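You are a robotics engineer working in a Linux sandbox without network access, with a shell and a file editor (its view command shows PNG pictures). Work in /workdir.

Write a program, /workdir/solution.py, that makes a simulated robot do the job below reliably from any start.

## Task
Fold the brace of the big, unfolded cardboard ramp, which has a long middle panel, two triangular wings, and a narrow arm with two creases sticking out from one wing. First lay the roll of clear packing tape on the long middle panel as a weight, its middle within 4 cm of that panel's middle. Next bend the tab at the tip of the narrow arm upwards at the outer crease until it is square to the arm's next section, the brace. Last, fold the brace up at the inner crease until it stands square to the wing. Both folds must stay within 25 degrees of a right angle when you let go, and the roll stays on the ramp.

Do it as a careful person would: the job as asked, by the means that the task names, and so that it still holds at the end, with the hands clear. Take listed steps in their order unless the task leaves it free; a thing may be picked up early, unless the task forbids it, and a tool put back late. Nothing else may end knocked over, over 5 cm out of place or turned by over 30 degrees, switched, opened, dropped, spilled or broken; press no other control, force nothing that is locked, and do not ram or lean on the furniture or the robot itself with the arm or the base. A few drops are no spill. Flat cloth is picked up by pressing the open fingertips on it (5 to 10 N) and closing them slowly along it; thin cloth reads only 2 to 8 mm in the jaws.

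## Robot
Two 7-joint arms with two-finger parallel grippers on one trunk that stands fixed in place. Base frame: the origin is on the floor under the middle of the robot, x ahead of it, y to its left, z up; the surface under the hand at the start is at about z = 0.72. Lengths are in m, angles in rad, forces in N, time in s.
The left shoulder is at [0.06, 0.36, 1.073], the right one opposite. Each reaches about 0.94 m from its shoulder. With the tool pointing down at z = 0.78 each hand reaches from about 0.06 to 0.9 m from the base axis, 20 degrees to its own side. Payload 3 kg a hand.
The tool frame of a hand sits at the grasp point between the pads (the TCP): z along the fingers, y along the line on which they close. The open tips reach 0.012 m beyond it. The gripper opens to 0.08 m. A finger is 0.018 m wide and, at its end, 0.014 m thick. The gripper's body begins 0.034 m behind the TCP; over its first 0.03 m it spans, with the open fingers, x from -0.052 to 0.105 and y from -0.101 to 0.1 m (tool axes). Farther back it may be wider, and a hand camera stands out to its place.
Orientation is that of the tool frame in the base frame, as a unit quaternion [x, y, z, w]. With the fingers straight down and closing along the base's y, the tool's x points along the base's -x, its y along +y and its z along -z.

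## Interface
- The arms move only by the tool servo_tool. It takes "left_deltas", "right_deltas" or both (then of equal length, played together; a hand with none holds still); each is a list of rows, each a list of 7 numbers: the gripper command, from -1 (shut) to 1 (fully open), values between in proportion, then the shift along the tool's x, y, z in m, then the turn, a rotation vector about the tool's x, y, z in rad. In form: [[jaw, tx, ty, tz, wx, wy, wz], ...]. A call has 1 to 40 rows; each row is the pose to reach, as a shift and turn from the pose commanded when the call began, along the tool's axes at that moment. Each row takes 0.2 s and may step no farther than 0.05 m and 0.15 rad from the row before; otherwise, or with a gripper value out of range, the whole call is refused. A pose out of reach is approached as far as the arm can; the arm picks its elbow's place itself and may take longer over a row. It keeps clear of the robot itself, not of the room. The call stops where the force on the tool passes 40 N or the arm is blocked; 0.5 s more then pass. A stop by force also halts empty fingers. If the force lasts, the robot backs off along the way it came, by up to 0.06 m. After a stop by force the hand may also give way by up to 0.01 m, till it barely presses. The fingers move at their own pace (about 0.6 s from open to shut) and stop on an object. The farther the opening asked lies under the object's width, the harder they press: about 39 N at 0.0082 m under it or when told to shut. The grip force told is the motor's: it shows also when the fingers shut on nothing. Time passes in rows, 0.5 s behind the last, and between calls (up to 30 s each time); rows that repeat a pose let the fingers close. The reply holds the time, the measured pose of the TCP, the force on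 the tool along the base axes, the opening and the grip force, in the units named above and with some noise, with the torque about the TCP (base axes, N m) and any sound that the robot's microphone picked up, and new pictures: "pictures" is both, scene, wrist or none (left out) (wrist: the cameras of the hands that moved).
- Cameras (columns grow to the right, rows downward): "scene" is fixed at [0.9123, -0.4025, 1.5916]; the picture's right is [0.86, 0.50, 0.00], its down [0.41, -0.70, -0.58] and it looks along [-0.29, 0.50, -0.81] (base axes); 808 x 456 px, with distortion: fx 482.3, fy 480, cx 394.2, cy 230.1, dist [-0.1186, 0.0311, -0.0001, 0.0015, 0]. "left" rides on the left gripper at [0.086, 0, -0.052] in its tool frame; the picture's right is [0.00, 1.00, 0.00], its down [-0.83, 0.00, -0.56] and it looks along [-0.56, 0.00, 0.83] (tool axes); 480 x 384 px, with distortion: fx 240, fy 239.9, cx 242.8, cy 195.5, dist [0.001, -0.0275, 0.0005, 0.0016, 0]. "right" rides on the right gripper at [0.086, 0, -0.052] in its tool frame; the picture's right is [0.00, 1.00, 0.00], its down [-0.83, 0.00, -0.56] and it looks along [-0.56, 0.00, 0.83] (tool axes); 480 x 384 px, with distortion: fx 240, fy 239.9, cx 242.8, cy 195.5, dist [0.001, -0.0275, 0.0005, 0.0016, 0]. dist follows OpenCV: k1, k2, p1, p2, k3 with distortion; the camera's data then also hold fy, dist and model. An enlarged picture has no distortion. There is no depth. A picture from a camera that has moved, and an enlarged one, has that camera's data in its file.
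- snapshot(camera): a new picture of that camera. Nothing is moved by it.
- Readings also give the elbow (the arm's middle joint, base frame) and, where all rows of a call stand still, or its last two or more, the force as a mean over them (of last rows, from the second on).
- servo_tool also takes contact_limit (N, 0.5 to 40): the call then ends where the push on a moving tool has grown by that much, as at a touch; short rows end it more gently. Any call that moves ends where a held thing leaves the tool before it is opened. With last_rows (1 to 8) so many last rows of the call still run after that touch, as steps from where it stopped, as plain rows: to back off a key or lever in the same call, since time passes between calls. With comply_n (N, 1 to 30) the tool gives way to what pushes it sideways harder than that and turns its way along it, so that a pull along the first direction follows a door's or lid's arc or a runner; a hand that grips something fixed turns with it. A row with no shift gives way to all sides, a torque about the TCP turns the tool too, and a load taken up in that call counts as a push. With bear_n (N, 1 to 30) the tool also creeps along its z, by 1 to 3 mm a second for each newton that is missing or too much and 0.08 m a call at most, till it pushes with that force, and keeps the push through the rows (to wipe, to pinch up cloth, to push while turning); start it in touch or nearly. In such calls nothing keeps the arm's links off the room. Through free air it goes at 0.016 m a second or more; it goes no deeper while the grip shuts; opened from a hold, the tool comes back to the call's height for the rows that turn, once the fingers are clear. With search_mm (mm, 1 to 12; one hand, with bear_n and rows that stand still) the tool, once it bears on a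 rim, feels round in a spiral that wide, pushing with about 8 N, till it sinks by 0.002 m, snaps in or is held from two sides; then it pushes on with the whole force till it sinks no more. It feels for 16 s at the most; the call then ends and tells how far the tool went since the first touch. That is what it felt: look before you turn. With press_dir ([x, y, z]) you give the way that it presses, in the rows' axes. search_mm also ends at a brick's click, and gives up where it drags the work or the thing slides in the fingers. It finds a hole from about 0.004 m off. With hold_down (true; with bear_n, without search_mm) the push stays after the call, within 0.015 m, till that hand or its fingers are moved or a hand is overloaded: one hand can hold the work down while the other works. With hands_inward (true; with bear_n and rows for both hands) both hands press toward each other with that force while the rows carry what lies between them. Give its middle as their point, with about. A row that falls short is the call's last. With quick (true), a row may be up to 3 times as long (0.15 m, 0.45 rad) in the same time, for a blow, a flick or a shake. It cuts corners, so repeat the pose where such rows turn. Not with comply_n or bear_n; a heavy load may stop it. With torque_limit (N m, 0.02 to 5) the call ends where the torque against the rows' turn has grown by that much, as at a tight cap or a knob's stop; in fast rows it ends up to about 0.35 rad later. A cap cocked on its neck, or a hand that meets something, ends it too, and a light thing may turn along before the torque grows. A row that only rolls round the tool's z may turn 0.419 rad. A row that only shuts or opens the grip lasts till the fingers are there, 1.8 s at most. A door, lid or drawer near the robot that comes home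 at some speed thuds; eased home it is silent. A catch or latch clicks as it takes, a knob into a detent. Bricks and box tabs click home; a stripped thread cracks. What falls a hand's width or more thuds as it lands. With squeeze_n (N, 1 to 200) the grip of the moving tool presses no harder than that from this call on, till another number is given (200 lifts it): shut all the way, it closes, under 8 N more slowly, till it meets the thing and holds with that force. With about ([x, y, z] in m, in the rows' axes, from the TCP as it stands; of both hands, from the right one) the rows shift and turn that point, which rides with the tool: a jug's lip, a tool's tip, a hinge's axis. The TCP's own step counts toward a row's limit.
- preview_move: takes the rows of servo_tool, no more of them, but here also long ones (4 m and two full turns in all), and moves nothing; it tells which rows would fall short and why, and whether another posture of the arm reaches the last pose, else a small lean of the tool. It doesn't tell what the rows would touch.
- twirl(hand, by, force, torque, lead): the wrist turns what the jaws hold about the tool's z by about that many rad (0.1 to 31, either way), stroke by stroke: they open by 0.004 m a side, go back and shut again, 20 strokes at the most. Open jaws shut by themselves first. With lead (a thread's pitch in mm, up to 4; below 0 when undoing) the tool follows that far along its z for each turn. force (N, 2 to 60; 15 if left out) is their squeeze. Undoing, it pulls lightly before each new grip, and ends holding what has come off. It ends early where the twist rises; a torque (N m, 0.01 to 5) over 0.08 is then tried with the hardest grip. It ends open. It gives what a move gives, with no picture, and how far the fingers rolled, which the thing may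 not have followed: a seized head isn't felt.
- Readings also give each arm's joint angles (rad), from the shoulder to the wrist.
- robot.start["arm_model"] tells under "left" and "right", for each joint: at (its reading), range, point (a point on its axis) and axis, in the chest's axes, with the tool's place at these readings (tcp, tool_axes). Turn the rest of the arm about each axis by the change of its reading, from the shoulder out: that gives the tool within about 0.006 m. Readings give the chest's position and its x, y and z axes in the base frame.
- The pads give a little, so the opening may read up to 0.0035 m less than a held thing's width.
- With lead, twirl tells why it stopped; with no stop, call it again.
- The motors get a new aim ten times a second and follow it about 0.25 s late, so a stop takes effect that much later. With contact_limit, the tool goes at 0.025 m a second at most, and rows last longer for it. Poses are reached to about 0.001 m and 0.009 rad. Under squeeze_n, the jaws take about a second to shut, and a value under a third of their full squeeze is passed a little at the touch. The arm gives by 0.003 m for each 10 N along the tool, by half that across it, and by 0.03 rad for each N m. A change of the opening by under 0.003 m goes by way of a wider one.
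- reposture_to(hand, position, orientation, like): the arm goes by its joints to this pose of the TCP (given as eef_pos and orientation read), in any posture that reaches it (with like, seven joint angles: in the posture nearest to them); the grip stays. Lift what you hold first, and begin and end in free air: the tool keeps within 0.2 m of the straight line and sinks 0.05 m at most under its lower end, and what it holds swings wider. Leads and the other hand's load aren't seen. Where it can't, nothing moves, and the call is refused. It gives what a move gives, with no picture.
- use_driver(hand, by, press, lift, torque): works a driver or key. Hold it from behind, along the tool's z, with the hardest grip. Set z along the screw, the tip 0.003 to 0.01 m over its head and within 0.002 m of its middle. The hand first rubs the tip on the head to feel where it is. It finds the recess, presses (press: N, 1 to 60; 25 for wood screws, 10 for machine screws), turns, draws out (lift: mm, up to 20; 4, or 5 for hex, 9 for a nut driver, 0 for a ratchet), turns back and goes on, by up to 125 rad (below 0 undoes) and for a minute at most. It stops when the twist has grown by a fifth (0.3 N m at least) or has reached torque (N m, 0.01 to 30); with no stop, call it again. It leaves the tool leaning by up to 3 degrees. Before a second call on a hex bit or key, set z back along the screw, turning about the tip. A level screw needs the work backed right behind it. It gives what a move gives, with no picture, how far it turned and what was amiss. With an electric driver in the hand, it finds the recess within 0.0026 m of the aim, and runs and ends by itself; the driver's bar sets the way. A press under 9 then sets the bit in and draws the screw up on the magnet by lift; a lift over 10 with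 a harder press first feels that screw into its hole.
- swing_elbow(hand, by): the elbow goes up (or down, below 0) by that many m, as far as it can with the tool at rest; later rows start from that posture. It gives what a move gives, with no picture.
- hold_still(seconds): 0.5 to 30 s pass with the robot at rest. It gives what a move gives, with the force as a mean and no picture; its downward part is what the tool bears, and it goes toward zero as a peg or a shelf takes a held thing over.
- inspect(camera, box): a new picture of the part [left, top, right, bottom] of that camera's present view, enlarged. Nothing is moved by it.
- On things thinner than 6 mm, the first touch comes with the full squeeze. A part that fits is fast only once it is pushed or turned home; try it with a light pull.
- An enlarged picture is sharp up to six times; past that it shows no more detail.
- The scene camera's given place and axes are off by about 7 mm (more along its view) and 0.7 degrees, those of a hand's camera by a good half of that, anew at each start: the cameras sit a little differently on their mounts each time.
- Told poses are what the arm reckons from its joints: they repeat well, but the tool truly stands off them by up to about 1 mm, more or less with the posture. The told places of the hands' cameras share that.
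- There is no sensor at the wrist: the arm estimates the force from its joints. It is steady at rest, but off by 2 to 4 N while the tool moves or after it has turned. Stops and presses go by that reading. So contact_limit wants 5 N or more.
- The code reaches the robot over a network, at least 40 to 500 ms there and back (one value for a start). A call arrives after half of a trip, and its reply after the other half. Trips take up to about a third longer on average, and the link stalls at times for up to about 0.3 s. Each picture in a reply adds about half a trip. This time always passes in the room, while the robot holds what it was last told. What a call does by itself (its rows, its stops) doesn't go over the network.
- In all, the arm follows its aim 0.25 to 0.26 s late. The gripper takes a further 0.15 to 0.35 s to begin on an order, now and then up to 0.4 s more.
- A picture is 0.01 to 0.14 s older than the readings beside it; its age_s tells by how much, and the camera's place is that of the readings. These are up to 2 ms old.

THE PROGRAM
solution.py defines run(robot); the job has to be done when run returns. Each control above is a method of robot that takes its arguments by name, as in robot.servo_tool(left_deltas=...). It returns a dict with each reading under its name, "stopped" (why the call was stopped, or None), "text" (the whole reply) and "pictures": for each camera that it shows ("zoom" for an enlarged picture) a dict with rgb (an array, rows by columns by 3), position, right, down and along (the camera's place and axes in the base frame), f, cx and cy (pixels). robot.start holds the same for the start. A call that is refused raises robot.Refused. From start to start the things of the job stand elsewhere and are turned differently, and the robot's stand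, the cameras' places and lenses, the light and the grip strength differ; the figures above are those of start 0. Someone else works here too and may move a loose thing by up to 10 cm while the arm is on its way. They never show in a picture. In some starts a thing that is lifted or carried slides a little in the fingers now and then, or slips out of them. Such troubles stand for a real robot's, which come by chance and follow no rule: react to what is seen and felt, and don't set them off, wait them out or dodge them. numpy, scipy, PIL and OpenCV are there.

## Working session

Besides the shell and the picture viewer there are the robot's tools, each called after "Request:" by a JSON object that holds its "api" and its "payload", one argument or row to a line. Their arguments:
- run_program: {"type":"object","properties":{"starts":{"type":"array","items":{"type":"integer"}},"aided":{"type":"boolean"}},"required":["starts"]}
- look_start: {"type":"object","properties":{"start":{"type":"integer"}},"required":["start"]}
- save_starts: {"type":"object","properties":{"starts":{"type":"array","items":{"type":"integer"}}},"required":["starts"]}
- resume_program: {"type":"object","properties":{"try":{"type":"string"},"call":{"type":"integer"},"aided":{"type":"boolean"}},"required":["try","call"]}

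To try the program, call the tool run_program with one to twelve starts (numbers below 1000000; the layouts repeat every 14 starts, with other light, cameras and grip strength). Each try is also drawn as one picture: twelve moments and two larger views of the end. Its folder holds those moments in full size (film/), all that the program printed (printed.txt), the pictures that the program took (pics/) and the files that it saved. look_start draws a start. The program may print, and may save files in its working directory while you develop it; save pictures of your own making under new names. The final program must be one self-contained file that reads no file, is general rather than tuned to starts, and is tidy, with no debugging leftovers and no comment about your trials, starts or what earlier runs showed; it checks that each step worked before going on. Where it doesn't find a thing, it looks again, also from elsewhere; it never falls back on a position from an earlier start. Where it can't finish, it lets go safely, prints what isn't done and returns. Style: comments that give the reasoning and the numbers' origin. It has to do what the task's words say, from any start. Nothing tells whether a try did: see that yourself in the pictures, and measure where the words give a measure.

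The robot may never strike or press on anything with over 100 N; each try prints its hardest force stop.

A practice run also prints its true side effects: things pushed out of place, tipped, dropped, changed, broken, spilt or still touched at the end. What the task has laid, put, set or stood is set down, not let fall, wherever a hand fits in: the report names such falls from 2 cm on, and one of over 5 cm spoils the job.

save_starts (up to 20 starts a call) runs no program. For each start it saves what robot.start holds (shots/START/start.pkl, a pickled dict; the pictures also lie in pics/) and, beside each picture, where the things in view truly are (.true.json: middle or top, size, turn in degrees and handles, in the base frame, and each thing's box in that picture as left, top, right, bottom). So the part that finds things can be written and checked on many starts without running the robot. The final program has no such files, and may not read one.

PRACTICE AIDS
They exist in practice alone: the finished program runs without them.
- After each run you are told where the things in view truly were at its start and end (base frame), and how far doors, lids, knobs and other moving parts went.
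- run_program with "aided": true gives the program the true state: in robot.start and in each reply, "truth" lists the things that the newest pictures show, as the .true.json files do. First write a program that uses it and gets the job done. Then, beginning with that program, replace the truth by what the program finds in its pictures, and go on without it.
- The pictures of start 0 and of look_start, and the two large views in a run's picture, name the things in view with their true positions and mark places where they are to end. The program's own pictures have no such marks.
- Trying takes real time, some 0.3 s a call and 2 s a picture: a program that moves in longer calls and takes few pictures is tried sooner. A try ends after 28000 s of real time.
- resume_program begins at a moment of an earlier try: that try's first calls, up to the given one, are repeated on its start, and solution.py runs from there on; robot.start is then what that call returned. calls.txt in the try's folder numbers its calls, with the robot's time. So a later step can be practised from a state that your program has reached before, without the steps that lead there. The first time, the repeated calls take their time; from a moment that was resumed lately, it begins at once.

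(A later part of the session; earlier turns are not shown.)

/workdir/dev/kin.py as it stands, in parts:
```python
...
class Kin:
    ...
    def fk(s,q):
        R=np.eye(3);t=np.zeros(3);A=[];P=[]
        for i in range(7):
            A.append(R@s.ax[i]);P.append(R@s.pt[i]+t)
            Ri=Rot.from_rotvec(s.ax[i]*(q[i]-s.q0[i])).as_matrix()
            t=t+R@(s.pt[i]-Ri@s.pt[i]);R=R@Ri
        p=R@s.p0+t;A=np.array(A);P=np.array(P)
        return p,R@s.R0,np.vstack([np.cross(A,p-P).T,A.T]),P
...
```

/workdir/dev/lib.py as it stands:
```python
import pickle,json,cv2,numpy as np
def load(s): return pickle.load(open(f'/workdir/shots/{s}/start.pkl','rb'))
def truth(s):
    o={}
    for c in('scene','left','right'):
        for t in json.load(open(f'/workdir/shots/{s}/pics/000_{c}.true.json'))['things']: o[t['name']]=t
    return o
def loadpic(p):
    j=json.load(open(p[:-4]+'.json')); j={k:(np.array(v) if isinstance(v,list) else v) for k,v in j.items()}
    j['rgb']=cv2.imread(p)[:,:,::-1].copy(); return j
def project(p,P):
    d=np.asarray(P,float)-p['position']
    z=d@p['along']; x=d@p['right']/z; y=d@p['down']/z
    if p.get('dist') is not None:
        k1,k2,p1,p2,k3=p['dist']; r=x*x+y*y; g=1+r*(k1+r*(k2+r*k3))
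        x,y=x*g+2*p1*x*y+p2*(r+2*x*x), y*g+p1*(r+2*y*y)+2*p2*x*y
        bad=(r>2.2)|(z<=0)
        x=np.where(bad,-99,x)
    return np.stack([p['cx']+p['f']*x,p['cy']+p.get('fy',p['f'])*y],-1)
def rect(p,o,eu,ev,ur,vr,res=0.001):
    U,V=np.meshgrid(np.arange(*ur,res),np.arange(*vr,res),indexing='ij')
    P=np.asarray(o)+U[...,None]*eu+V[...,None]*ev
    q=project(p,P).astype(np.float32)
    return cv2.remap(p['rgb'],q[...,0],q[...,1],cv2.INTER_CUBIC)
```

```bash
cd /workdir; cat > dev/k3.py <<'E'
from kin import *
import sys
np.set_printoptions(precision=2,suppress=True,linewidth=200)
d=load(0)
a=np.radians(7);eu=np.array([np.cos(a),np.sin(a),0]);ev=np.array([-np.sin(a),np.cos(a),0]);ez=np.array([0,0,1.])
def D(t): t=np.radians(t);return -ev*np.cos(t)+ez*np.sin(t)
def N(t): t=np.radians(t);return ev*np.sin(t)+ez*np.cos(t)
def ik0(K,p,R,q,n):
    for k in range(n):
        pp,RR,J,_=K.fk(q)
        e=np.r_[p-pp,Rot.from_matrix(R@RR.T).as_rotvec()]
        if abs(e).max()<2e-4:break
        dq=J.T@np.linalg.solve(J@J.T+1e-4*np.eye(6),e);dq*=min(1,0.3/(abs(dq).max()+1e-9))
        q=np.clip(q+dq,K.lim[:,0],K.lim[:,1])
    return q,abs(e).max()
rng=np.random.default_rng(0)
def best(K,poses):
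    res=[]
    for s in range(24):
        q=K.q0+rng.uniform(-1,1,7)*[1,.5,1.2,.3,2.5,.8,2.5]+[0,.6,0,0,0,0,-.8]
        q,e=ik0(K,*poses[0],q,30)
        if e>1e-3 or q[1]<0: continue
        Q=[q]
        for p,R in poses[1:]:
            q,e=ik0(K,p,R,q,8);Q.append(q)
            if e>2e-3:break
        else:
            Q=np.array(Q);m=np.minimum(Q-K.lim[:,0],K.lim[:,1]-Q).min(0);res.append((m.min(),m.argmin()+1,abs(np.diff(Q,axis=0)).max(),Q[0],Q[-1]))
    if not res: return 'none'
    r=max(res,key=lambda r:r[0]);return 'marg %.2f j%d step %.2f %s %s'%r
hand=sys.argv[1]
K=Kin(d,hand)
C=([.755,.162],[.755,.212],[.655,.162],[.655,.262])
for phi in(15,30,45):
    for sg in(1,-1):
      for c in C:
        o=np.r_[c,.738]-.161*eu-.17*ev;P=[]
        for b,al in[(17,x) for x in range(24,126,10)]+[(17,110),(17,100)]+[(x,90) for x in range(17,80,10)]:
            t=b+al;z=-D(t)*np.cos(np.radians(phi))+eu*np.sin(np.radians(phi));y=sg*N(t);R=np.c_[np.cross(y,z),y,z]
            P.append((o+.096*D(b)+.09*D(t)-.02*eu,R))
        print(hand,'tab phi',phi,sg,c,best(K,P))
for psi in(45,):
    for sg in(1,-1):
      for c in C:
        o=np.r_[c,.738]-.161*eu-.17*ev;P=[]
        for b in range(55,126,10):
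            z=-D(b)*np.sin(np.radians(psi))+eu*np.cos(np.radians(psi));y=sg*N(b);R=np.c_[np.cross(y,z),y,z]
            P.append((o+.066*D(b)-.04*eu,R))
        print(hand,'brace psi',psi,sg,c,best(K,P))
E
cd dev; (python3 k3.py right > r.txt & python3 k3.py left > l.txt; wait); cat r.txt l.txt
```

```text
right tab phi 15 1 [0.755, 0.162] marg 0.51 j2 step 0.40 [-0.88  0.95  1.05  2.24  0.47  0.22 -0.59] [ 1.24  1.22 -0.52  1.11 -0.62  1.66  0.72]
right tab phi 15 1 [0.755, 0.212] marg 0.18 j2 step 0.61 [-0.84  1.08  1.06  2.24  0.04  0.11 -0.2 ] [ 1.11  1.55 -0.47  0.43 -0.65  1.95  0.56]
right tab phi 15 1 [0.655, 0.162] marg 0.51 j4 step 0.59 [ 0.1   0.34  0.09  2.43  1.63  0.77 -1.31] [ 1.67  1.21 -0.85  1.47 -0.28  1.54  0.68]
right tab phi 15 1 [0.655, 0.262] marg 0.27 j2 step 0.56 [-0.81  1.04  0.99  2.49 -0.48 -0.17  0.3 ] [ 1.23  1.46 -0.28  0.54 -0.74  2.07  0.69]
right tab phi 15 -1 [0.755, 0.162] marg 0.35 j2 step 0.25 [-1.12  1.38  1.13  2.19 -0.89  0.33 -2.74] [ 0.69  1.21  0.45  1.05 -1.41  2.04 -2.24]
right tab phi 15 -1 [0.755, 0.212] marg 0.24 j2 step 0.54 [-0.9   1.17  1.06  2.22 -0.39  0.13 -3.02] [ 1.04  1.49 -0.17  0.49 -0.93  1.98 -2.52]
right tab phi 15 -1 [0.655, 0.162] marg 0.51 j2 step 0.29 [-1.23  1.22  1.04  2.5  -1.01  0.13 -2.64] [ 0.69  1.05  0.52  1.38 -1.25  2.08 -2.  ]
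right tab phi 15 -1 [0.655, 0.262] marg 0.26 j2 step 0.56 [-0.81  1.04  1.03  2.5  -0.28 -0.17 -3.02] [ 1.28  1.47 -0.42  0.56 -0.61  2.04 -2.48]
right tab phi 30 1 [0.755, 0.162] marg 0.07 j2 step 0.73 [-0.99  1.18  1.1   2.37  0.05 -0.22 -0.35] [ 1.8   1.65 -1.29  1.5   0.16  1.15  0.34]
right tab phi 30 1 [0.755, 0.212] marg 0.21 j2 step 0.53 [-0.78  1.1   0.91  2.3  -0.54 -0.32  0.31] [ 1.64  1.51 -1.13  1.24 -0.11  1.31  0.48]
right tab phi 30 1 [0.655, 0.162] marg 0.33 j2 step 0.24 [-1.27  1.4   1.02  2.34 -2.28  0.1   1.63] [ 0.46  1.06  0.8   1.64 -1.61  2.11  1.19]
right tab phi 30 1 [0.655, 0.262] marg 0.08 j2 step 0.57 [ 1.48  0.64 -0.97  2.46  2.4   1.02 -1.28] [ 1.86  1.65 -1.28  1.24  0.15  1.47  0.4 ]
right tab phi 30 -1 [0.755, 0.162] marg 0.40 j6 step 0.32 [-0.92  1.2   0.87  2.06 -1.79 -0.17 -1.75] [ 0.47  1.14  0.71  1.41 -1.74  2.   -2.14]
right tab phi 30 -1 [0.755, 0.212] marg 0.47 j6 step 0.30 [-0.82  1.25  0.96  1.91 -2.39 -0.11 -1.08] [ 0.81  1.14  0.32  1.15 -1.45  1.84 -2.23]
right tab phi 30 -1 [0.655, 0.162] marg 0.40 j2 step 0.26 [-1.22  1.33  1.02  2.31 -2.41  0.05 -1.32] [ 0.51  1.03  0.74  1.64 -1.56  2.07 -1.95]
right tab phi 30 -1 [0.655, 0.262] marg 0.25 j2 step 0.23 [-1.04  1.48  1.11  2.27 -2.53  0.27 -1.16] [ 0.76  1.25  0.7   1.15 -1.65  2.14 -2.15]
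right tab phi 45 1 [0.755, 0.162] marg 0.00 j7 step 0.21 [-1.17  1.56  1.14  2.08 -2.76  0.19  2.08] [ 0.35  1.05  0.76  1.68 -1.96  1.9   1.05]
right tab phi 45 1 [0.755, 0.212] marg 0.00 j7 step 0.19 [-1.09  1.63  1.17  2.08 -2.77  0.3   2.08] [ 0.44  1.16  0.78  1.49 -2.    1.93  0.97]
right tab phi 45 1 [0.655, 0.162] marg 0.01 j5 step 0.22 [-1.44  1.64  1.07  2.41 -2.85  0.34  1.97] [ 0.28  1.09  0.96  1.88 -1.93  2.13  1.18]
right tab phi 45 1 [0.655, 0.262] none
right tab phi 45 -1 [0.755, 0.162] marg 0.03 j5 step 0.21 [-1.14  1.52  1.14  2.07 -2.83  0.18 -0.95] [ 0.38  1.03  0.72  1.67 -1.92  1.86 -2.08]
right tab phi 45 -1 [0.755, 0.212] none
right tab phi 45 -1 [0.655, 0.162] none
right tab phi 45 -1 [0.655, 0.262] none
right brace psi 45 1 [0.755, 0.162] marg 0.00 j7 step 0.14 [-0.92  1.57  1.15  2.17 -2.8   0.63  2.08] [-0.17  1.19  1.09  1.99 -2.17  1.58  1.53]
right brace psi 45 1 [0.755, 0.212] marg 0.07 j5 step 0.53 [ 1.78  1.27 -1.09  2.13  2.79  0.75 -0.99] [ 1.96  1.64 -1.19  1.86  0.88  0.48  0.31]
right brace psi 45 1 [0.655, 0.162] none
right brace psi 45 1 [0.655, 0.262] none
right brace psi 45 -1 [0.755, 0.162] none
right brace psi 45 -1 [0.755, 0.212] marg 0.07 j5 step 0.14 [-0.77  1.55  1.17  2.11 -2.79  0.69 -0.98] [-0.02  1.21  1.07  1.84 -2.12  1.59 -1.63]
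right brace psi 45 -1 [0.655, 0.162] none
right brace psi 45 -1 [0.655, 0.262] marg 0.04 j5 step 0.22 [-0.49  1.15  1.07  2.29 -2.82  0.83 -0.43] [ 0.29  1.02  0.9   1.87 -1.83  1.54 -1.44]
left tab phi 15 1 [0.755, 0.162] none
left tab phi 15 1 [0.755, 0.212] none
left tab phi 15 1 [0.655, 0.162] none
left tab phi 15 1 [0.655, 0.262] marg 0.43 j2 step 0.73 [ 1.56  1.3  -0.98  1.24  0.24  1.51  0.74] [ 0.44  0.37 -0.26  2.58  2.12  1.32 -1.41]
left tab phi 15 -1 [0.755, 0.162] none
left tab phi 15 -1 [0.755, 0.212] none
left tab phi 15 -1 [0.655, 0.162] none
left tab phi 15 -1 [0.655, 0.262] marg 0.00 j6 step 0.80 [ 1.32  1.08 -0.55  1.24 -0.18  1.5  -2.19] [-1.32  1.62  1.05  2.69 -0.29 -0.25 -3.37]
left tab phi 30 1 [0.755, 0.162] none
left tab phi 30 1 [0.755, 0.212] none
left tab phi 30 1 [0.655, 0.162] none
left tab phi 30 1 [0.655, 0.262] none
left tab phi 30 -1 [0.755, 0.162] none
left tab phi 30 -1 [0.755, 0.212] none
left tab phi 30 -1 [0.655, 0.162] none
left tab phi 30 -1 [0.655, 0.262] none
left tab phi 45 1 [0.755, 0.162] none
left tab phi 45 1 [0.755, 0.212] none
left tab phi 45 1 [0.655, 0.162] none
left tab phi 45 1 [0.655, 0.262] none
left tab phi 45 -1 [0.755, 0.162] none
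left tab phi 45 -1 [0.755, 0.212] none
left tab phi 45 -1 [0.655, 0.162] none
left tab phi 45 -1 [0.655, 0.262] none
left brace psi 45 1 [0.755, 0.162] marg 0.07 j2 step 0.77 [ 1.87  1.66 -1.26  1.66  0.7   0.79  0.6 ] [ 1.9   1.44 -1.12  2.04  2.77  0.47 -0.6 ]
left brace psi 45 1 [0.755, 0.212] none
left brace psi 45 1 [0.655, 0.162] none
left brace psi 45 1 [0.655, 0.262] none
left brace psi 45 -1 [0.755, 0.162] marg 0.18 j5 step 0.26 [ 0.38  1.01  0.66  1.6  -1.63  1.43 -1.51] [-0.21  0.84  0.79  2.11 -2.68  0.72 -0.06]
left brace psi 45 -1 [0.755, 0.212] marg 0.09 j5 step 0.24 [ 0.16  1.01  0.82  1.77 -1.77  1.49 -1.47] [-0.53  0.99  0.97  2.22 -2.77  0.77 -0.25]
left brace psi 45 -1 [0.655, 0.162] marg 0.24 j5 step 0.30 [ 0.56  0.83  0.53  1.83 -1.44  1.38 -1.34] [ 0.12  0.56  0.58  2.36 -2.63  0.78  0.28]
left brace psi 45 -1 [0.655, 0.262] none
```

```bash
cd /workdir; cat > dev/base.py <<'E'
import numpy as np
from scipy.spatial.transform import Rotation as Rot
np.set_printoptions(precision=4,suppress=True,linewidth=200)
UP=np.array([0,0,1.])
class Rig:
    def __init__(s,robot):
        s.robot=robot; s.now=dict(robot.start); s.jaw={'left':1.,'right':1.}; s.T={}; s.note(robot.start)
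    def note(s,r):
        s.now.update(r)
        tr=r.get('truth')
        if tr:
            if isinstance(tr,dict): tr=tr.get('things',tr)
            for t in tr: s.T[t['name']]=t
        return r
    def pose(s,h): return np.array(s.now[h+'_eef_pos']),Rot.from_quat(s.now[h+'_orientation']).as_matrix()
    def go(s,h,way,jaw=None,step=0.04,turn=0.14,**o):
        if jaw is not None: s.jaw[h]=jaw
        p,R=s.pose(h);rows=[]
        for p1,R1 in way:
            rv=Rot.from_matrix(R1@R.T).as_rotvec()
            n=max(1,int(np.ceil(max(np.linalg.norm(p1-p)/step,np.linalg.norm(rv)/turn))))
            for k in range(1,n+1): rows.append((p+(p1-p)*k/n,Rot.from_rotvec(rv*k/n).as_matrix()@R))
            p,R=p1,R1
        for i in range(0,len(rows),40):
            p,R=s.pose(h)
            d=[[s.jaw[h],*map(float,R.T@(a-p)),*map(float,Rot.from_matrix(R.T@B).as_rotvec())] for a,B in rows[i:i+40]]
            r=s.note(s.robot.servo_tool(**{h+'_deltas':d},**o))
            if r['stopped']: print('STOP',r['stopped']);break
        p,R=s.pose(h)
        print(h,'err',p-way[-1][0],'%.3f'%np.linalg.norm(Rot.from_matrix(R.T@way[-1][1]).as_rotvec()),'q',np.round(s.now[h+'_joint angles'],2),'F',s.now[h+'_ft_force'],'M',s.now[h+'_moment'],'w',s.now[h+'_width'],'t',s.now['clock'])
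        return r
    def grip(s,h,jaw,n=4,**o):
        s.jaw[h]=jaw
        r=s.note(s.robot.servo_tool(**{h+'_deltas':[[jaw,0,0,0,0,0,0]]*n},**o))
        print(h,'grip',r[h+'_width'],r[h+'_gripper_force'],'F',r[h+'_ft_force'])
        return r
    def snap(s,c): return s.note(s.robot.snapshot(camera=c))
    def rep(s,c='scene'):
        s.snap(c);T=s.T
        print('   TRUTH tab',T['brace tab']['now'],'brace',T['ramp brace']['now'],'wing',T.get('braced ramp side',{}).get('now'),'ramp',T['cardboard ramp']['centre'],T['cardboard ramp']['yaw'],T['cardboard ramp']['tilt'],'roll',T['packing tape roll']['centre'],T['packing tape roll']['tilt'],'piv',T['ramp brace']['pivot'])
def down(yaw):
    return Rot.from_euler('z',yaw,degrees=True).as_matrix()@np.diag([-1.,1,-1])
class Ramp:
    def __init__(s,T):
        a=np.radians(T['cardboard ramp']['yaw']+90);s.u=np.array([np.cos(a),np.sin(a),0]);s.v=np.cross(UP,s.u)
        s.c=np.array(T['cardboard ramp']['centre']);s.o=np.array(T['ramp brace']['pivot'])
    def D(s,t): t=np.radians(t);return -s.v*np.cos(t)+UP*np.sin(t)
    def N(s,t): t=np.radians(t);return s.v*np.sin(t)+UP*np.cos(t)
    def tab(s,b,al,phi=15,r=0.09,back=0):
        t=b+al;z=-s.D(t)*np.cos(np.radians(phi))+s.u*np.sin(np.radians(phi));y=s.N(t)
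        return s.o+.096*s.D(b)+r*s.D(t)-back*z,np.c_[np.cross(y,z),y,z]
E
cat > dev/e1.py <<'E'
def run(robot):
    g=Rig(robot);print(robot.start['truth'] if not g.T else '')
    T=g.T;rp=Ramp(T)
    c=np.array(T['packing tape roll']['centre'])
    def pick(h,c,yaw,side,top):
        R=down(yaw);p=np.r_[c[:2],top-0.016]+side*R[:,1]*0.045
        g.go(h,[(p+UP*0.16,R)],jaw=0.2,pictures='wrist')
        g.go(h,[(p+UP*0.05,R)],pictures='wrist')
        g.go(h,[(p,R)],step=0.015,contact_limit=8)
        g.grip(h,-1,pictures='both')
        return p,R
    def place(h,p,R,c,yaw,side):
        R2=down(yaw);q=np.r_[c[:2],0.738+0.032]+side*R2[:,1]*0.045
        z=0.738+0.032+0.015
        g.go(h,[(np.r_[p[:2],z],R)],step=0.01,pictures='both')
        g.note(robot.hold_still(seconds=0.5));print('bear',g.now[h+'_ft_force'])
        g.go(h,[(np.r_[q[:2],z],R2)],step=0.025,pictures='both')
        g.go(h,[(q-UP*0.004,R2)],step=0.004,contact_limit=5)
        g.grip(h,0.2)
        g.go(h,[(q+UP*0.15,R2)],pictures='both')
    p,R=pick('right',c,-50,-1,0.768)
    mid=rp.c-0.09*rp.u-0.02*rp.v
    place('right',p,R,mid,-48,-1);g.rep()
    g.go('right',[(np.array([.6,-.3,1.0]),down(0))])
    c=np.array(g.T['packing tape roll']['centre'])
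    p,R=pick('left',c,0,1,0.786)
    place('left',p,R,rp.c,0,1);g.rep()
    g.go('left',[(np.array([.55,.35,1.05]),down(0))],pictures='wrist')
    for al in(50,75,100,120):
        b0=g.T['ramp brace']['now'];a0=g.T['brace tab']['now'];rp=Ramp(g.T)
        g.go('right',[rp.tab(b0,a0,back=0.06)],jaw=0.2,pictures='both')
        g.go('right',[rp.tab(b0,a0)],step=0.015,pictures='wrist')
        g.grip('right',-1);g.rep()
        g.go('right',[rp.tab(b0,a) for a in np.linspace(a0,al,int((al-a0)/4)+2)[1:]],pictures='wrist');g.rep()
        g.note(robot.hold_still(seconds=1));print('bear',g.now['right_ft_force'],g.now['right_moment'])
        g.grip('right',1);g.rep()
        g.go('right',[rp.tab(b0,al,back=0.06)]);g.rep()
        g.note(robot.hold_still(seconds=5));g.rep()
E
cat dev/base.py dev/e1.py > solution.py
```

```text
(no output)
```

Request:
{"api": "run_program", "payload": {
  "starts": [7],
  "aided": true
}}

```text
start 7: the program crashed; ended at 48 s after 28 calls; force stops 0; side effects: ramp tab is still touched; picture: runs/002_start7/film.png
truly, at the start (base frame, m): packing tape roll middle [0.766, -0.173, 0.744], turned -55.0 degrees; cardboard ramp middle [0.705, 0.162, 0.736], turned -83.0 degrees; brace tab middle [0.583, -0.158, 0.8], turned to 24.0 degrees (shut 0.0, open 90.0); ramp brace middle [0.572, -0.072, 0.75], turned to 16.8 degrees (shut 0.0, open 90.0); tape machine cover middle [0.463, -0.455, 0.799], turned to -0.0 degrees (shut 0.0, open 105.0); cutting board middle [0.58, 0.101, 0.726], turned -88.0 degrees; plain ramp side middle [0.654, 0.239, 0.733], turned to -0.0 degrees (shut 0.0, open 90.0); pencil middle [0.53, -0.315, 0.724], turned 7.0 degrees; braced ramp side middle [0.636, 0.061, 0.734], turned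 to 0.0 degrees (shut 0.0, open 90.0); steel ruler middle [0.556, 0.308, 0.721], turned -180.0 degrees; tape machine lever middle [0.518, -0.545, 0.833], turned to -0.0 degrees (shut 0.0, open 65.0); tape machine middle [0.508, -0.455, 0.76], turned -90.0 degrees; cardboard strip middle [0.675, -0.335, 0.722], turned 3.0 degrees; golf ball middle [0.699, -0.392, 0.745], turned -90.0 degrees; golf ball middle [0.712, -0.438, 0.745], turned -90.0 degrees; tub lid middle [0.705, -0.415, 0.729], turned -90.0 degrees
truly, at the end (base frame, m): packing tape roll middle [0.714, -0.198, 0.744], turned -55.0 degrees; cardboard ramp middle [0.69, 0.182, 0.737], turned -100.0 degrees; brace tab middle [0.489, -0.041, 0.792], turned to 102.1 degrees (shut 0.0, open 90.0); ramp brace middle [0.495, -0.005, 0.737], turned to 0.6 degrees (shut 0.0, open 90.0); cutting board middle [0.58, 0.101, 0.726], turned -88.0 degrees; braced ramp side middle [0.595, 0.106, 0.734], turned to 0.0 degrees (shut 0.0, open 90.0); loose tape end middle [0.714, -0.127, 0.744], turned to 0.2 degrees (shut -12.0, open 100.0); pencil middle [0.53, -0.315, 0.724], turned 7.0 degrees; steel ruler middle [0.556, 0.308, 0.721], turned -180.0 degrees; plain ramp side middle [0.664, 0.271, 0.733], turned to 0.0 degrees (shut 0.0, open 90.0); cardboard strip middle [0.675, -0.335, 0.722], turned 3.0 degrees; tape strip middle [0.694, 0.572, 0.72], turned -110.0 degrees; tape machine cover middle [0.463, -0.455, 0.799], turned to -0.0 degrees (shut 0.0, open 105.0); golf ball middle [0.699, -0.392, 0.745], turned -90.0 degrees; tape machine middle [0.508, -0.455, 0.76], turned -90.0 degrees
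truly, parts that move: brace tab turns from 0 (shut) to 90 (open) degrees: 24 at the start, 24 to 102.2 on the way, 102.1 at the end; ramp brace turns from 0 (shut) to 90 (open) degrees: 16.8 at the start, 0.6 to 16.8 on the way, 0.6 at the end; tape machine cover turns from 0 (shut) to 105 (open) degrees: -0 at the start, -0 to -0 on the way, -0 at the end; plain ramp side turns from 0 (shut) to 90 (open) degrees: -0 at the start, -0 to -0 on the way, 0 at the end; braced ramp side turns from 0 (shut) to 90 (open) degrees: 0 at the start, 0 to 0 on the way, 0 at the end; tape machine lever turns from 0 (shut) to 65 (open) degrees: -0 at the start, -0 to -0 on the way, -0 at the end; loose tape end turns from -12 (shut) to 100 (open) degrees: 0 at the start, 0 to 0.2 on the way, 0.2 at the end
.5] M [0.07, 0.12, -0.11] w 0.048 t 23.6
left err [-0.0131  0.0263  0.1106] 0.003 q [ 0.62  1.22  0.12  0.48 -0.11  1.44  0.67] F [-0.7, -1.2, -0.4] M [0.12, 0.08, -0.08] w 0.048 t 24.4
left err [-0.013   0.0228  0.1308] 0.005 q [ 0.65  1.24  0.02  0.52 -0.02  1.38  0.66] F [0.6, -1.3, -0.6] M [0.17, 0.04, 0.14] w 0.048 t 26.4
left grip 0.0 16.6 F [0.8, -0.2, 0.3]
left err [-0.0132  0.0216  0.1061] 0.005 q [ 0.65  1.26  0.02  0.5  -0.02  1.37  0.66] F [1.1, -0.8, 1.1] M [-0.16, 0.23, -0.02] w 0.0 t 29.6
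bear [0.5, -0.1, 1.0]
left err [-0.0005 -0.0007 -0.0001] 0.006 q [ 0.26  0.75 -0.03  1.74  0.04  0.65  0.21] F [-0.2, -1.2, 1.4] M [0.07, -0.09, -0.19] w 0.0 t 34.4
left err [0.0006 0.0008 0.0002] 0.011 q [ 0.26  0.8  -0.03  1.72  0.04  0.64  0.21] F [-0.8, 0.1, 0.0] M [0.04, 0.0, 0.11] w 0.0 t 36.0
left grip 0.0476 0.0 F [0.1, -0.1, -0.4]
left err [-0.0017  0.0007 -0.0001] 0.008 q [ 0.27  0.5  -0.04  1.77  0.03  0.87  0.22] F [0.8, 0.7, -0.7] M [0.0, 0.28, -0.03] w 0.0476 t 39.1
   TRUTH tab 102.2 brace 0.9 wing -0.0 ramp [0.69, 0.18, 0.736] -100.0 0 roll [0.714, -0.198, 0.744] 0 piv [0.503, 0.041, 0.738]
left err [ 0.001   0.     -0.0008] 0.006 q [ 0.15 -0.14 -0.13  2.29 -0.02  1.    0.03] F [0.9, -0.2, -2.7] M [0.08, 0.19, 0.1] w 0.0476 t 41.3
right err [-0.0003  0.0001  0.0004] 0.004 q [ 0.52  0.3   0.24  2.21 -0.62  0.77  1.38] F [-0.2, 1.6, -0.9] M [-0.08, 0.14, 0.1] w 0.0476 t 43.7
right err [-0.0001  0.      0.0001] 0.007 q [ 0.49  0.42  0.22  2.2  -0.74  0.66  1.45] F [0.0, 0.9, 0.2] M [0.04, 0.12, 0.06] w 0.0476 t 45.3
right grip 0.0028 21.0 F [-0.9, 1.6, -0.5]
   TRUTH tab 102.1 brace 0.7 wing 0.0 ramp [0.69, 0.182, 0.737] -100.0 0 roll [0.714, -0.198, 0.744] 0 piv [0.503, 0.043, 0.738]
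Traceback (most recent call last):
  File "solution.py", line 85, in run
    g.go('right',[rp.tab(b0,a) for a in np.linspace(a0,al,int((al-a0)/4)+2)[1:]],pictures='wrist');g.rep()
                                        ~~~~~~~~~~~^^^^^^^^^^^^^^^^^^^^^^^^
ValueError: Number of samples, -11, must be non-negative.
```

```bash
cd /workdir; cat runs/002_start7/printed.txt | head -40; ls runs/002_start7 runs/002_start7/pics; cat runs/002_start7/calls.txt | cut -c1-200
```

```text
right err [-0.0005  0.0004  0.0003] 0.005 q [ 0.19  0.6   0.05  1.62 -0.04  0.92  1.13] F [-0.8, -1.0, 2.2] M [0.01, 0.04, 0.03] w 0.048 t 2.0
right err [ 0.0005 -0.0005 -0.0008] 0.003 q [ 0.2   0.79  0.04  1.61 -0.04  0.74  1.13] F [-0.4, 0.1, 2.4] M [-0.08, -0.01, 0.07] w 0.048 t 3.3
STOP stopped in row 3 (right hand): the force on the tool changed by as much as was asked; the commanded pose now lies on the row's line, as far along as the tool got
right err [ 0.0009 -0.0002  0.029 ] 0.003 q [ 0.2   0.83  0.04  1.6  -0.04  0.71  1.13] F [0.3, 0.9, 1.0] M [-0.16, 0.13, -0.07] w 0.048 t 5.3
right grip 0.0 16.0 F [1.1, -1.1, -0.7]
right err [ 0.0004 -0.0002 -0.0007] 0.002 q [ 0.2   0.82  0.04  1.6  -0.04  0.71  1.13] F [-0.4, -2.1, -0.8] M [0.31, 0.05, -0.33] w 0.0 t 8.3
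bear [-0.5, -2.0, -0.6]
right err [ 0.0006 -0.0064  0.0001] 0.006 q [ 0.66  0.84  0.06  1.58 -0.07  0.73  1.59] F [0.9, -1.0, -0.2] M [-0.02, -0.08, -0.21] w 0.0 t 12.8
right err [-0.0003  0.0006 -0.0006] 0.007 q [ 0.67  0.88  0.06  1.55 -0.06  0.71  1.59] F [1.1, 0.2, -0.3] M [0.09, 0.26, 0.25] w 0.0 t 14.6
right grip 0.0476 0.1 F [3.0, 0.8, 1.4]
right err [ 0.0003  0.     -0.1406] 0.007 q [ 0.67  0.86  0.06  1.56 -0.06  0.72  1.59] F [1.7, 0.2, -0.5] M [-0.1, 0.23, 0.08] w 0.0476 t 17.4
   TRUTH tab 102.2 brace 0.9 wing -0.0 ramp [0.69, 0.18, 0.736] -100.0 0 roll [0.714, -0.198, 0.744] 0 piv [0.503, 0.041, 0.738]
right err [-0.0013  0.0002  0.0008] 0.002 q [ 0.06  0.06  0.05  2.18 -0.    0.9   0.11] F [1.5, 2.0, -0.6] M [-0.03, 0.19, 0.08] w 0.0476 t 20.5
left err [-0.0138  0.0277  0.0115] 0.002 q [ 0.61  1.2   0.14  0.49 -0.13  1.45  0.67] F [0.0, -2.3, 0.5] M [0.07, 0.12, -0.11] w 0.048 t 23.6
left err [-0.0131  0.0263  0.1106] 0.003 q [ 0.62  1.22  0.12  0.48 -0.11  1.44  0.67] F [-0.7, -1.2, -0.4] M [0.12, 0.08, -0.08] w 0.048 t 24.4
left err [-0.013   0.0228  0.1308] 0.005 q [ 0.65  1.24  0.02  0.52 -0.02  1.38  0.66] F [0.6, -1.3, -0.6] M [0.17, 0.04, 0.14] w 0.048 t 26.4
left grip 0.0 16.6 F [0.8, -0.2, 0.3]
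left err [-0.0132  0.0216  0.1061] 0.005 q [ 0.65  1.26  0.02  0.5  -0.02  1.37  0.66] F [1.1, -0.8, 1.1] M [-0.16, 0.23, -0.02] w 0.0 t 29.6
bear [0.5, -0.1, 1.0]
left err [-0.0005 -0.0007 -0.0001] 0.006 q [ 0.26  0.75 -0.03  1.74  0.04  0.65  0.21] F [-0.2, -1.2, 1.4] M [0.07, -0.09, -0.19] w 0.0 t 34.4
left err [0.0006 0.0008 0.0002] 0.011 q [ 0.26  0.8  -0.03  1.72  0.04  0.64  0.21] F [-0.8, 0.1, 0.0] M [0.04, 0.0, 0.11] w 0.0 t 36.0
left grip 0.0476 0.0 F [0.1, -0.1, -0.4]
left err [-0.0017  0.0007 -0.0001] 0.008 q [ 0.27  0.5  -0.04  1.77  0.03  0.87  0.22] F [0.8, 0.7, -0.7] M [0.0, 0.28, -0.03] w 0.0476 t 39.1
   TRUTH tab 102.2 brace 0.9 wing -0.0 ramp [0.69, 0.18, 0.736] -100.0 0 roll [0.714, -0.198, 0.744] 0 piv [0.503, 0.041, 0.738]
left err [ 0.001   0.     -0.0008] 0.006 q [ 0.15 -0.14 -0.13  2.29 -0.02  1.    0.03] F [0.9, -0.2, -2.7] M [0.08, 0.19, 0.1] w 0.0476 t 41.3
right err [-0.0003  0.0001  0.0004] 0.004 q [ 0.52  0.3   0.24  2.21 -0.62  0.77  1.38] F [-0.2, 1.6, -0.9] M [-0.08, 0.14, 0.1] w 0.0476 t 43.7
right err [-0.0001  0.      0.0001] 0.007 q [ 0.49  0.42  0.22  2.2  -0.74  0.66  1.45] F [0.0, 0.9, 0.2] M [0.04, 0.12, 0.06] w 0.0476 t 45.3
right grip 0.0028 21.0 F [-0.9, 1.6, -0.5]
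   TRUTH tab 102.1 brace 0.7 wing 0.0 ramp [0.69, 0.182, 0.737] -100.0 0 roll [0.714, -0.198, 0.744] 0 piv [0.503, 0.043, 0.738]
Traceback (most recent call last):
  File "solution.py", line 85, in run
    g.go('right',[rp.tab(b0,a) for a in np.linspace(a0,al,int((al-a0)/4)+2)[1:]],pictures='wrist');g.rep()
                                        ~~~~~~~~~~~^^^^^^^^^^^^^^^^^^^^^^^^
runs/002_start7:
calls.txt
film
film.png
pics
printed.txt
solution.py

runs/002_start7/pics:
000_left.json
000_left.png
000_right.json
000_right.png
000_scene.json
000_scene.png
001_right.json
001_right.png
002_right.json
002_right.png
005_right.json
005_right.png
005_scene.json
005_scene.png
006_right.json
006_right.png
006_scene.json
006_scene.png
008_right.json
008_right.png
008_scene.json
008_scene.png
011_right.json
011_right.png
011_scene.json
011_scene.png
012_scene.json
012_scene.png
014_left.json
014_left.png
016_left.json
016_left.png
018_left.json
018_left.png
018_scene.json
018_scene.png
019_left.json
019_left.png
019_scene.json
019_scene.png
021_left.json
021_left.png
021_scene.json
021_scene.png
024_left.json
024_left.png
024_scene.json
024_scene.png
025_scene.json
025_scene.png
026_left.json
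026_left.png
027_right.json
027_right.png
027_scene.json
027_scene.png
028_right.json
028_right.png
030_scene.json
030_scene.png
1 2.0 s servo_tool
2 3.3 s servo_tool
3 5.3 s servo_tool
4 7.4 s servo_tool
5 8.3 s servo_tool
6 9.4 s hold_still
7 12.8 s servo_tool
8 14.6 s servo_tool
9 16.6 s servo_tool
10 17.4 s servo_tool
11 17.5 s snapshot
12 20.5 s servo_tool
13 23.6 s servo_tool
14 24.4 s servo_tool
15 26.4 s servo_tool
16 28.5 s servo_tool
17 29.6 s servo_tool
18 30.7 s hold_still
19 34.4 s servo_tool
20 36.0 s servo_tool
21 37.8 s servo_tool
22 39.1 s servo_tool
23 39.3 s snapshot
24 41.3 s servo_tool
25 43.7 s servo_tool
26 45.3 s servo_tool
27 47.7 s servo_tool
28 47.8 s snapshot
```

View /workdir/runs/002_start7/film.png

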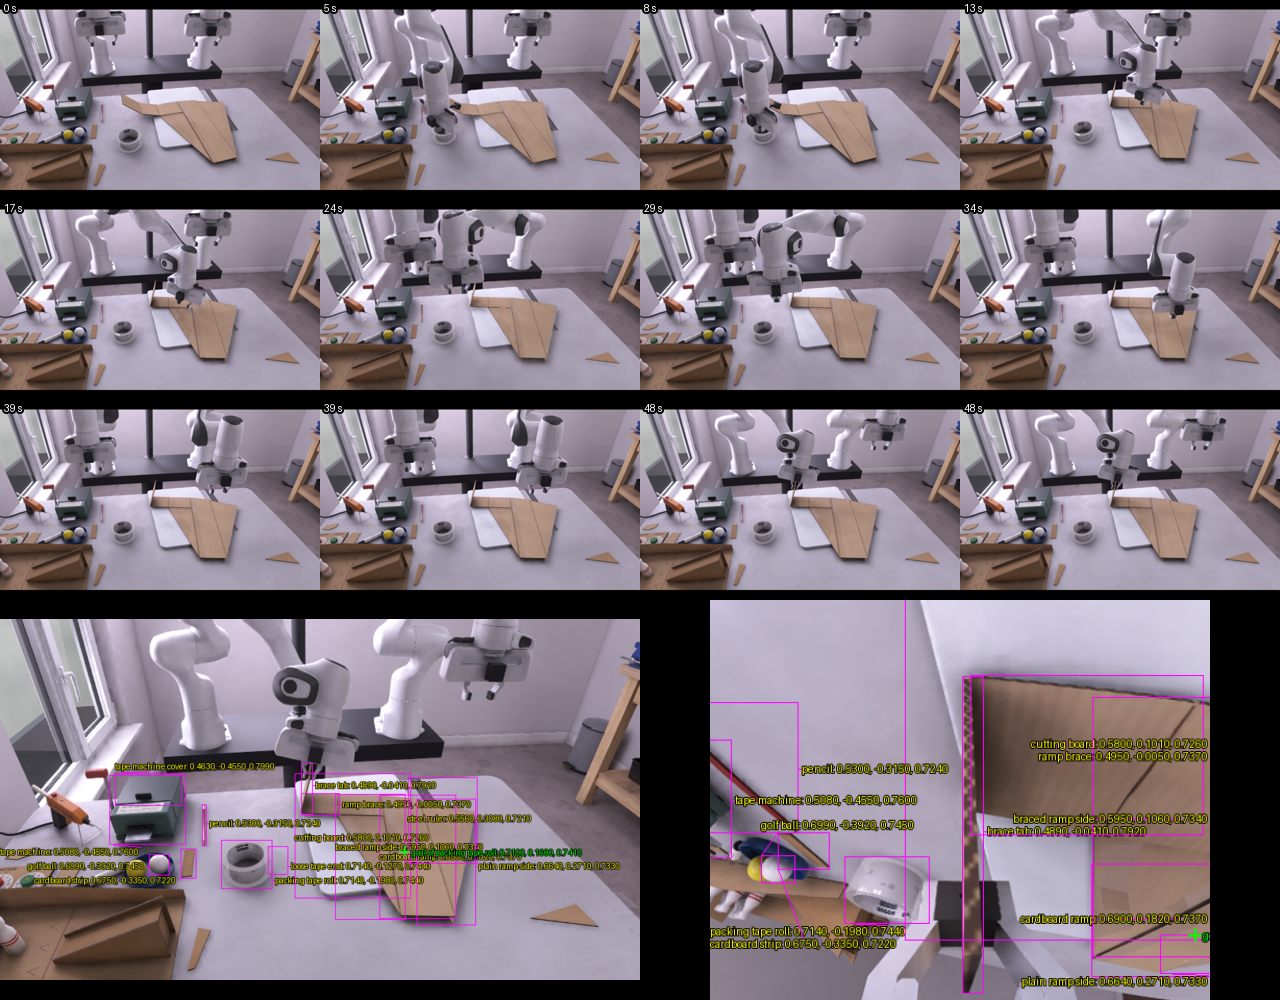

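```bash
cd /workdir; cat > dev/mont.py <<'E'
import sys,cv2,numpy as np,os
out,cols=sys.argv[1],int(sys.argv[2]);fs=sys.argv[3:]
ims=[]
for f in fs:
    im=cv2.imread(f);cv2.putText(im,os.path.basename(f)[:-4],(5,18),0,.6,(0,255,255),2);ims.append(im)
h=max(i.shape[0] for i in ims);w=max(i.shape[1] for i in ims)
ims=[cv2.copyMakeBorder(i,0,h-i.shape[0],0,w-i.shape[1],0) for i in ims]
while len(ims)%cols: ims.append(ims[0]*0)
cv2.imwrite(out,np.vstack([np.hstack(ims[i:i+cols]) for i in range(0,len(ims),cols)]))
E
P=runs/002_start7/pics; python3 dev/mont.py dev/o.png 3 $P/000_right.png $P/001_right.png $P/002_right.png $P/005_right.png $P/008_right.png $P/026_left.png
```

```text
(no output)
```

View /workdir/dev/o.png

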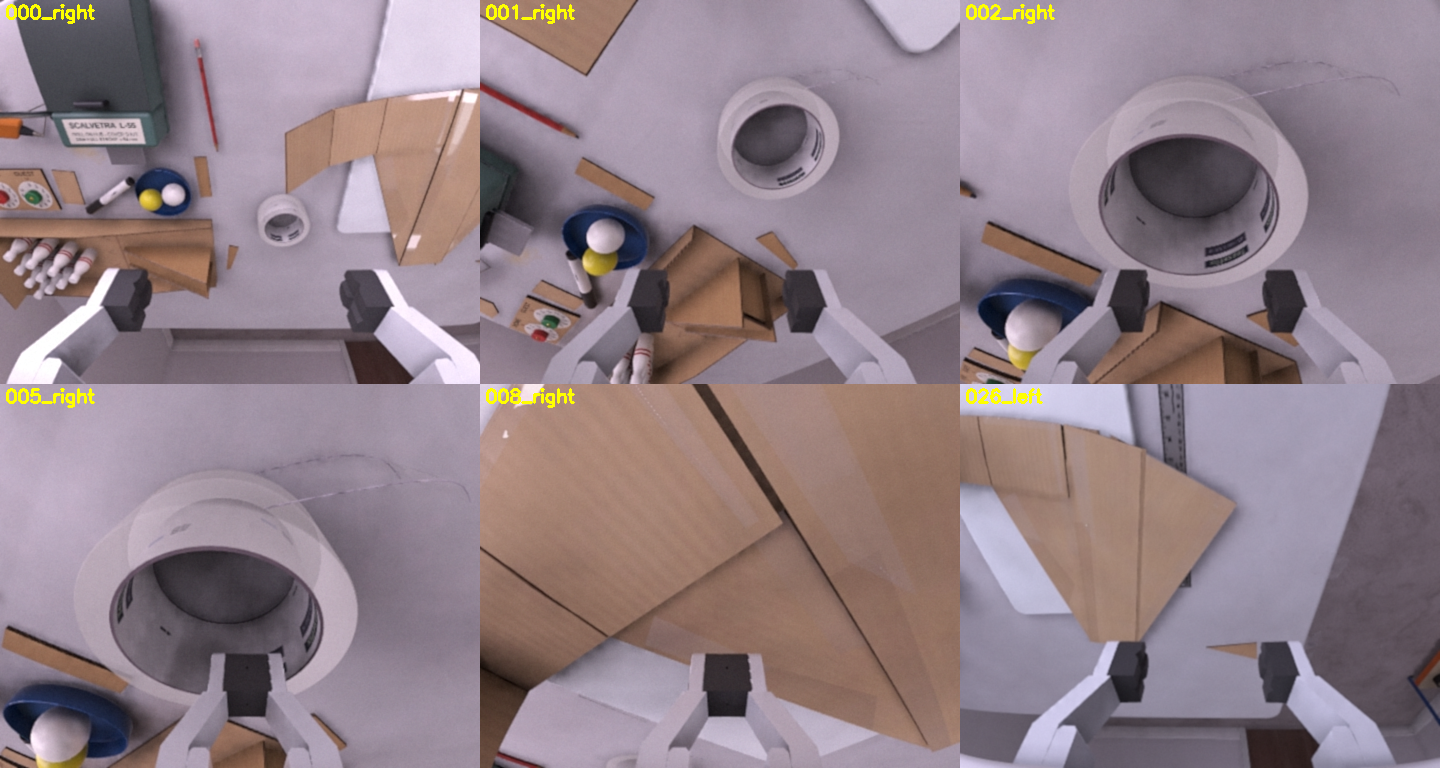

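```bash
cd /workdir; python3 - <<'E'
s=open('dev/base.py').read()
s=s.replace("        return r\n    def grip","        if np.linalg.norm(p-way[-1][0])>0.004: print(r['text'][:400])\n        return r\n    def grip")
open('dev/base.py','w').write(s)
E
cat > dev/e1.py <<'E'
def run(robot):
    g=Rig(robot)
    T=g.T;rp=Ramp(T)
    def pick(h,yaw,side,top):
        R=down(yaw)
        def P(): return np.r_[g.T['packing tape roll']['centre'][:2],top-0.016]+side*R[:,1]*0.045
        g.go(h,[(P()+UP*0.16,R)],jaw=0.2,pictures='wrist')
        g.go(h,[(P()+UP*0.08,R)],pictures='wrist')
        g.go(h,[(P()+UP*0.05,R)],pictures='wrist')
        g.go(h,[(P()+UP*0.04,R)],pictures='wrist')
        p=P()
        g.go(h,[(p,R)],step=0.015,contact_limit=8)
        g.grip(h,-1,pictures='both')
        return p,R
    def place(h,p,R,c,yaw,side):
        R2=down(yaw);q=np.r_[c[:2],0.738+0.032]+side*R2[:,1]*0.045
        z=0.738+0.032+0.015
        g.go(h,[(np.r_[p[:2],z],R)],step=0.01,pictures='both')
        g.note(robot.hold_still(seconds=0.5));print('bear',g.now[h+'_ft_force']);g.rep()
        g.go(h,[(np.r_[q[:2],z],R2)],step=0.025,pictures='both');g.rep()
        g.go(h,[(q-UP*0.004,R2)],step=0.004,contact_limit=5)
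        g.grip(h,0.2)
        g.go(h,[(q+UP*0.15,R2)],pictures='both')
    p,R=pick('right',130,1,0.768)
    mid=rp.c-0.04*rp.u-0.07*rp.v
    place('right',p,R,mid,130,1);g.rep()
    g.go('right',[(np.array([.6,-.3,1.0]),down(0))])
    p,R=pick('left',0,1,0.786)
    place('left',p,R,rp.c,0,1);g.rep()
    g.go('left',[(np.array([.55,.35,1.05]),down(0))],pictures='wrist')
    for al in(50,75,100,120):
        b0=g.T['ramp brace']['now'];a0=g.T['brace tab']['now'];rp=Ramp(g.T)
        g.go('right',[rp.tab(b0,a0,back=0.06)],jaw=0.2,pictures='both')
        g.go('right',[rp.tab(b0,a0)],step=0.015,pictures='wrist')
        g.grip('right',-1);g.rep()
        g.go('right',[rp.tab(b0,a) for a in np.linspace(a0,al,int(abs(al-a0)/4)+2)[1:]],pictures='wrist');g.rep()
        g.note(robot.hold_still(seconds=1));print('bear',g.now['right_ft_force'],g.now['right_moment'])
        g.grip('right',1);g.rep()
        g.go('right',[rp.tab(b0,al,back=0.06)]);g.rep()
        g.note(robot.hold_still(seconds=5));g.rep()
E
cat dev/base.py dev/e1.py > solution.py
```

```text
(no output)
```

Request:
{"api": "run_program", "payload": {
  "starts": [7],
  "aided": true
}}

```text
start 7: the program ran to its end; ended at 123 s after 84 calls; force stops 0; side effects: none; picture: runs/003_start7/film.png
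truly, at the start (base frame, m): packing tape roll middle [0.766, -0.173, 0.744], turned -55.0 degrees; cardboard ramp middle [0.705, 0.162, 0.736], turned -83.0 degrees; brace tab middle [0.583, -0.158, 0.8], turned to 24.0 degrees (shut 0.0, open 90.0); ramp brace middle [0.572, -0.072, 0.75], turned to 16.8 degrees (shut 0.0, open 90.0); tape machine cover middle [0.463, -0.455, 0.799], turned to -0.0 degrees (shut 0.0, open 105.0); cutting board middle [0.58, 0.101, 0.726], turned -88.0 degrees; plain ramp side middle [0.654, 0.239, 0.733], turned to -0.0 degrees (shut 0.0, open 90.0); pencil middle [0.53, -0.315, 0.724], turned 7.0 degrees; braced ramp side middle [0.636, 0.061, 0.734], turned to 0.0 degrees (shut 0.0, open 90.0); steel ruler middle [0.556, 0.308, 0.721], turned -180.0 degrees; tape machine lever middle [0.518, -0.545, 0.833], turned to -0.0 degrees (shut 0.0, open 65.0); tape machine middle [0.508, -0.455, 0.76], turned -90.0 degrees; cardboard strip middle [0.675, -0.335, 0.722], turned 3.0 degrees; golf ball middle [0.699, -0.392, 0.745], turned -90.0 degrees; golf ball middle [0.712, -0.438, 0.745], turned -90.0 degrees; tub lid middle [0.705, -0.415, 0.729], turned -90.0 degrees
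truly, at the end (base frame, m): packing tape roll middle [0.703, 0.168, 0.762], turned -107.0 degrees; cardboard ramp middle [0.7, 0.18, 0.736], turned -87.0 degrees; brace tab middle [0.552, -0.058, 0.798], turned to 120.0 degrees (shut 0.0, open 90.0); ramp brace middle [0.551, -0.046, 0.745], turned to 10.3 degrees (shut 0.0, open 90.0); cutting board middle [0.58, 0.101, 0.726], turned -88.0 degrees; braced ramp side middle [0.624, 0.084, 0.734], turned to 0.0 degrees (shut 0.0, open 90.0); plain ramp side middle [0.655, 0.26, 0.733], turned to -0.0 degrees (shut 0.0, open 90.0); steel ruler middle [0.556, 0.308, 0.721], turned -180.0 degrees; loose tape end middle [0.748, 0.239, 0.762], turned to 56.9 degrees (shut -12.0, open 100.0); pencil middle [0.53, -0.315, 0.724], turned 7.0 degrees; cardboard strip middle [0.675, -0.335, 0.722], turned 3.0 degrees; tape strip middle [0.694, 0.572, 0.72], turned -110.0 degrees; golf ball middle [0.699, -0.392, 0.745], turned -90.0 degrees
truly, parts that move: brace tab turns from 0 (shut) to 90 (open) degrees: 24 at the start, 24 to 120 on the way, 120 at the end; ramp brace turns from 0 (shut) to 90 (open) degrees: 16.8 at the start, 10.3 to 16.8 on the way, 10.3 at the end; tape machine cover turns from 0 (shut) to 105 (open) degrees: -0 at the start, -0 to -0 on the way, -0 at the end; plain ramp side turns from 0 (shut) to 90 (open) degrees: -0 at the start, -0 to -0 on the way, -0 at the end; braced ramp side turns from 0 (shut) to 90 (open) degrees: 0 at the start, 0 to 0 on the way, 0 at the end; tape machine lever turns from 0 (shut) to 65 (open) degrees: -0 at the start, -0 to -0 on the way, -0 at the end; loose tape end turns from -12 (shut) to 100 (open) degrees: 0 at the start, 0 to 57.5 on the way, 56.9 at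 the end
0.76  0.37 -0.24  2.37  0.13  0.16  0.37] F [-0.5, -1.6, 4.5] M [-0.12, 0.25, 0.14] w 0.048 t 89.8
right grip 0.0028 20.8 F [0.5, -2.0, 3.1]
   TRUTH tab 75.5 brace 11.3 wing 0.0 ramp [0.701, 0.177, 0.736] -87.0 0 roll [0.704, 0.165, 0.762] 0 piv [0.549, -0.001, 0.738]
right err [ 0.0005  0.0001 -0.0002] 0.002 q [ 1.3   0.57 -0.68  2.14 -0.19  0.55  0.76] F [-1.2, -4.7, 3.5] M [0.18, 0.27, -0.13] w 0.0028 t 94.1
   TRUTH tab 100.4 brace 10.7 wing 0.0 ramp [0.701, 0.177, 0.736] -87.0 0 roll [0.704, 0.166, 0.762] 0 piv [0.549, 0.0, 0.738]
bear [-0.7, -4.0, 3.3] [0.1, 0.35, -0.17]
right grip 0.0796 0.0 F [-0.4, -4.7, 3.4]
   TRUTH tab 100.3 brace 10.6 wing 0.0 ramp [0.701, 0.178, 0.736] -87.0 0 roll [0.704, 0.167, 0.762] 0 piv [0.549, 0.0, 0.738]
right err [ 0.0002 -0.0008  0.0004] 0.004 q [ 1.4   0.44 -0.74  2.15 -0.26  0.68  0.81] F [-2.3, -3.3, 1.8] M [0.04, -0.06, -0.03] w 0.0796 t 99.2
   TRUTH tab 100.3 brace 10.6 wing 0.0 ramp [0.701, 0.178, 0.736] -87.0 0 roll [0.704, 0.167, 0.762] 0 piv [0.549, 0.0, 0.738]
   TRUTH tab 100.3 brace 10.6 wing 0.0 ramp [0.701, 0.178, 0.736] -87.0 0 roll [0.704, 0.167, 0.762] 0 piv [0.549, 0.0, 0.738]
right err [-0.0009 -0.0003  0.0002] 0.005 q [ 1.4   0.44 -0.73  2.15 -0.25  0.67  0.81] F [-0.9, -2.0, 2.8] M [0.05, 0.2, -0.16] w 0.0476 t 106.3
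right err [ 0.0004 -0.     -0.0007] 0.007 q [ 1.28  0.57 -0.66  2.14 -0.2   0.55  0.76] F [-1.2, -2.7, 5.5] M [0.08, 0.34, -0.04] w 0.0476 t 107.9
right grip 0.0028 21.0 F [-0.6, -1.3, 2.9]
   TRUTH tab 100.9 brace 10.4 wing 0.0 ramp [0.701, 0.179, 0.736] -87.0 0 roll [0.704, 0.167, 0.762] 0 piv [0.549, 0.001, 0.738]
right err [-0.0003  0.0001  0.0009] 0.005 q [ 1.41  0.79 -0.71  1.89 -0.26  0.9   0.84] F [-1.0, -3.8, 4.4] M [0.07, 0.23, -0.02] w 0.0028 t 111.8
   TRUTH tab 119.9 brace 10.4 wing 0.0 ramp [0.7, 0.18, 0.736] -87.0 0 roll [0.703, 0.168, 0.762] 0 piv [0.549, 0.002, 0.738]
bear [-1.6, -4.0, 3.6] [0.01, 0.22, -0.04]
right grip 0.08 0.1 F [-2.0, -3.4, 2.2]
   TRUTH tab 120.0 brace 10.3 wing 0.0 ramp [0.7, 0.18, 0.736] -87.0 0 roll [0.703, 0.168, 0.762] 0 piv [0.548, 0.002, 0.738]
right err [ 0.0005 -0.0002 -0.0004] 0.003 q [ 1.46  0.73 -0.71  1.84 -0.27  1.03  0.84] F [-1.8, -1.9, 2.1] M [-0.19, 0.18, -0.03] w 0.08 t 116.7
   TRUTH tab 120.0 brace 10.3 wing 0.0 ramp [0.7, 0.18, 0.736] -87.0 0 roll [0.703, 0.168, 0.762] 0 piv [0.548, 0.002, 0.738]
   TRUTH tab 120.0 brace 10.3 wing 0.0 ramp [0.7, 0.18, 0.736] -87.0 0 roll [0.703, 0.168, 0.762] 0 piv [0.548, 0.002, 0.738]
```

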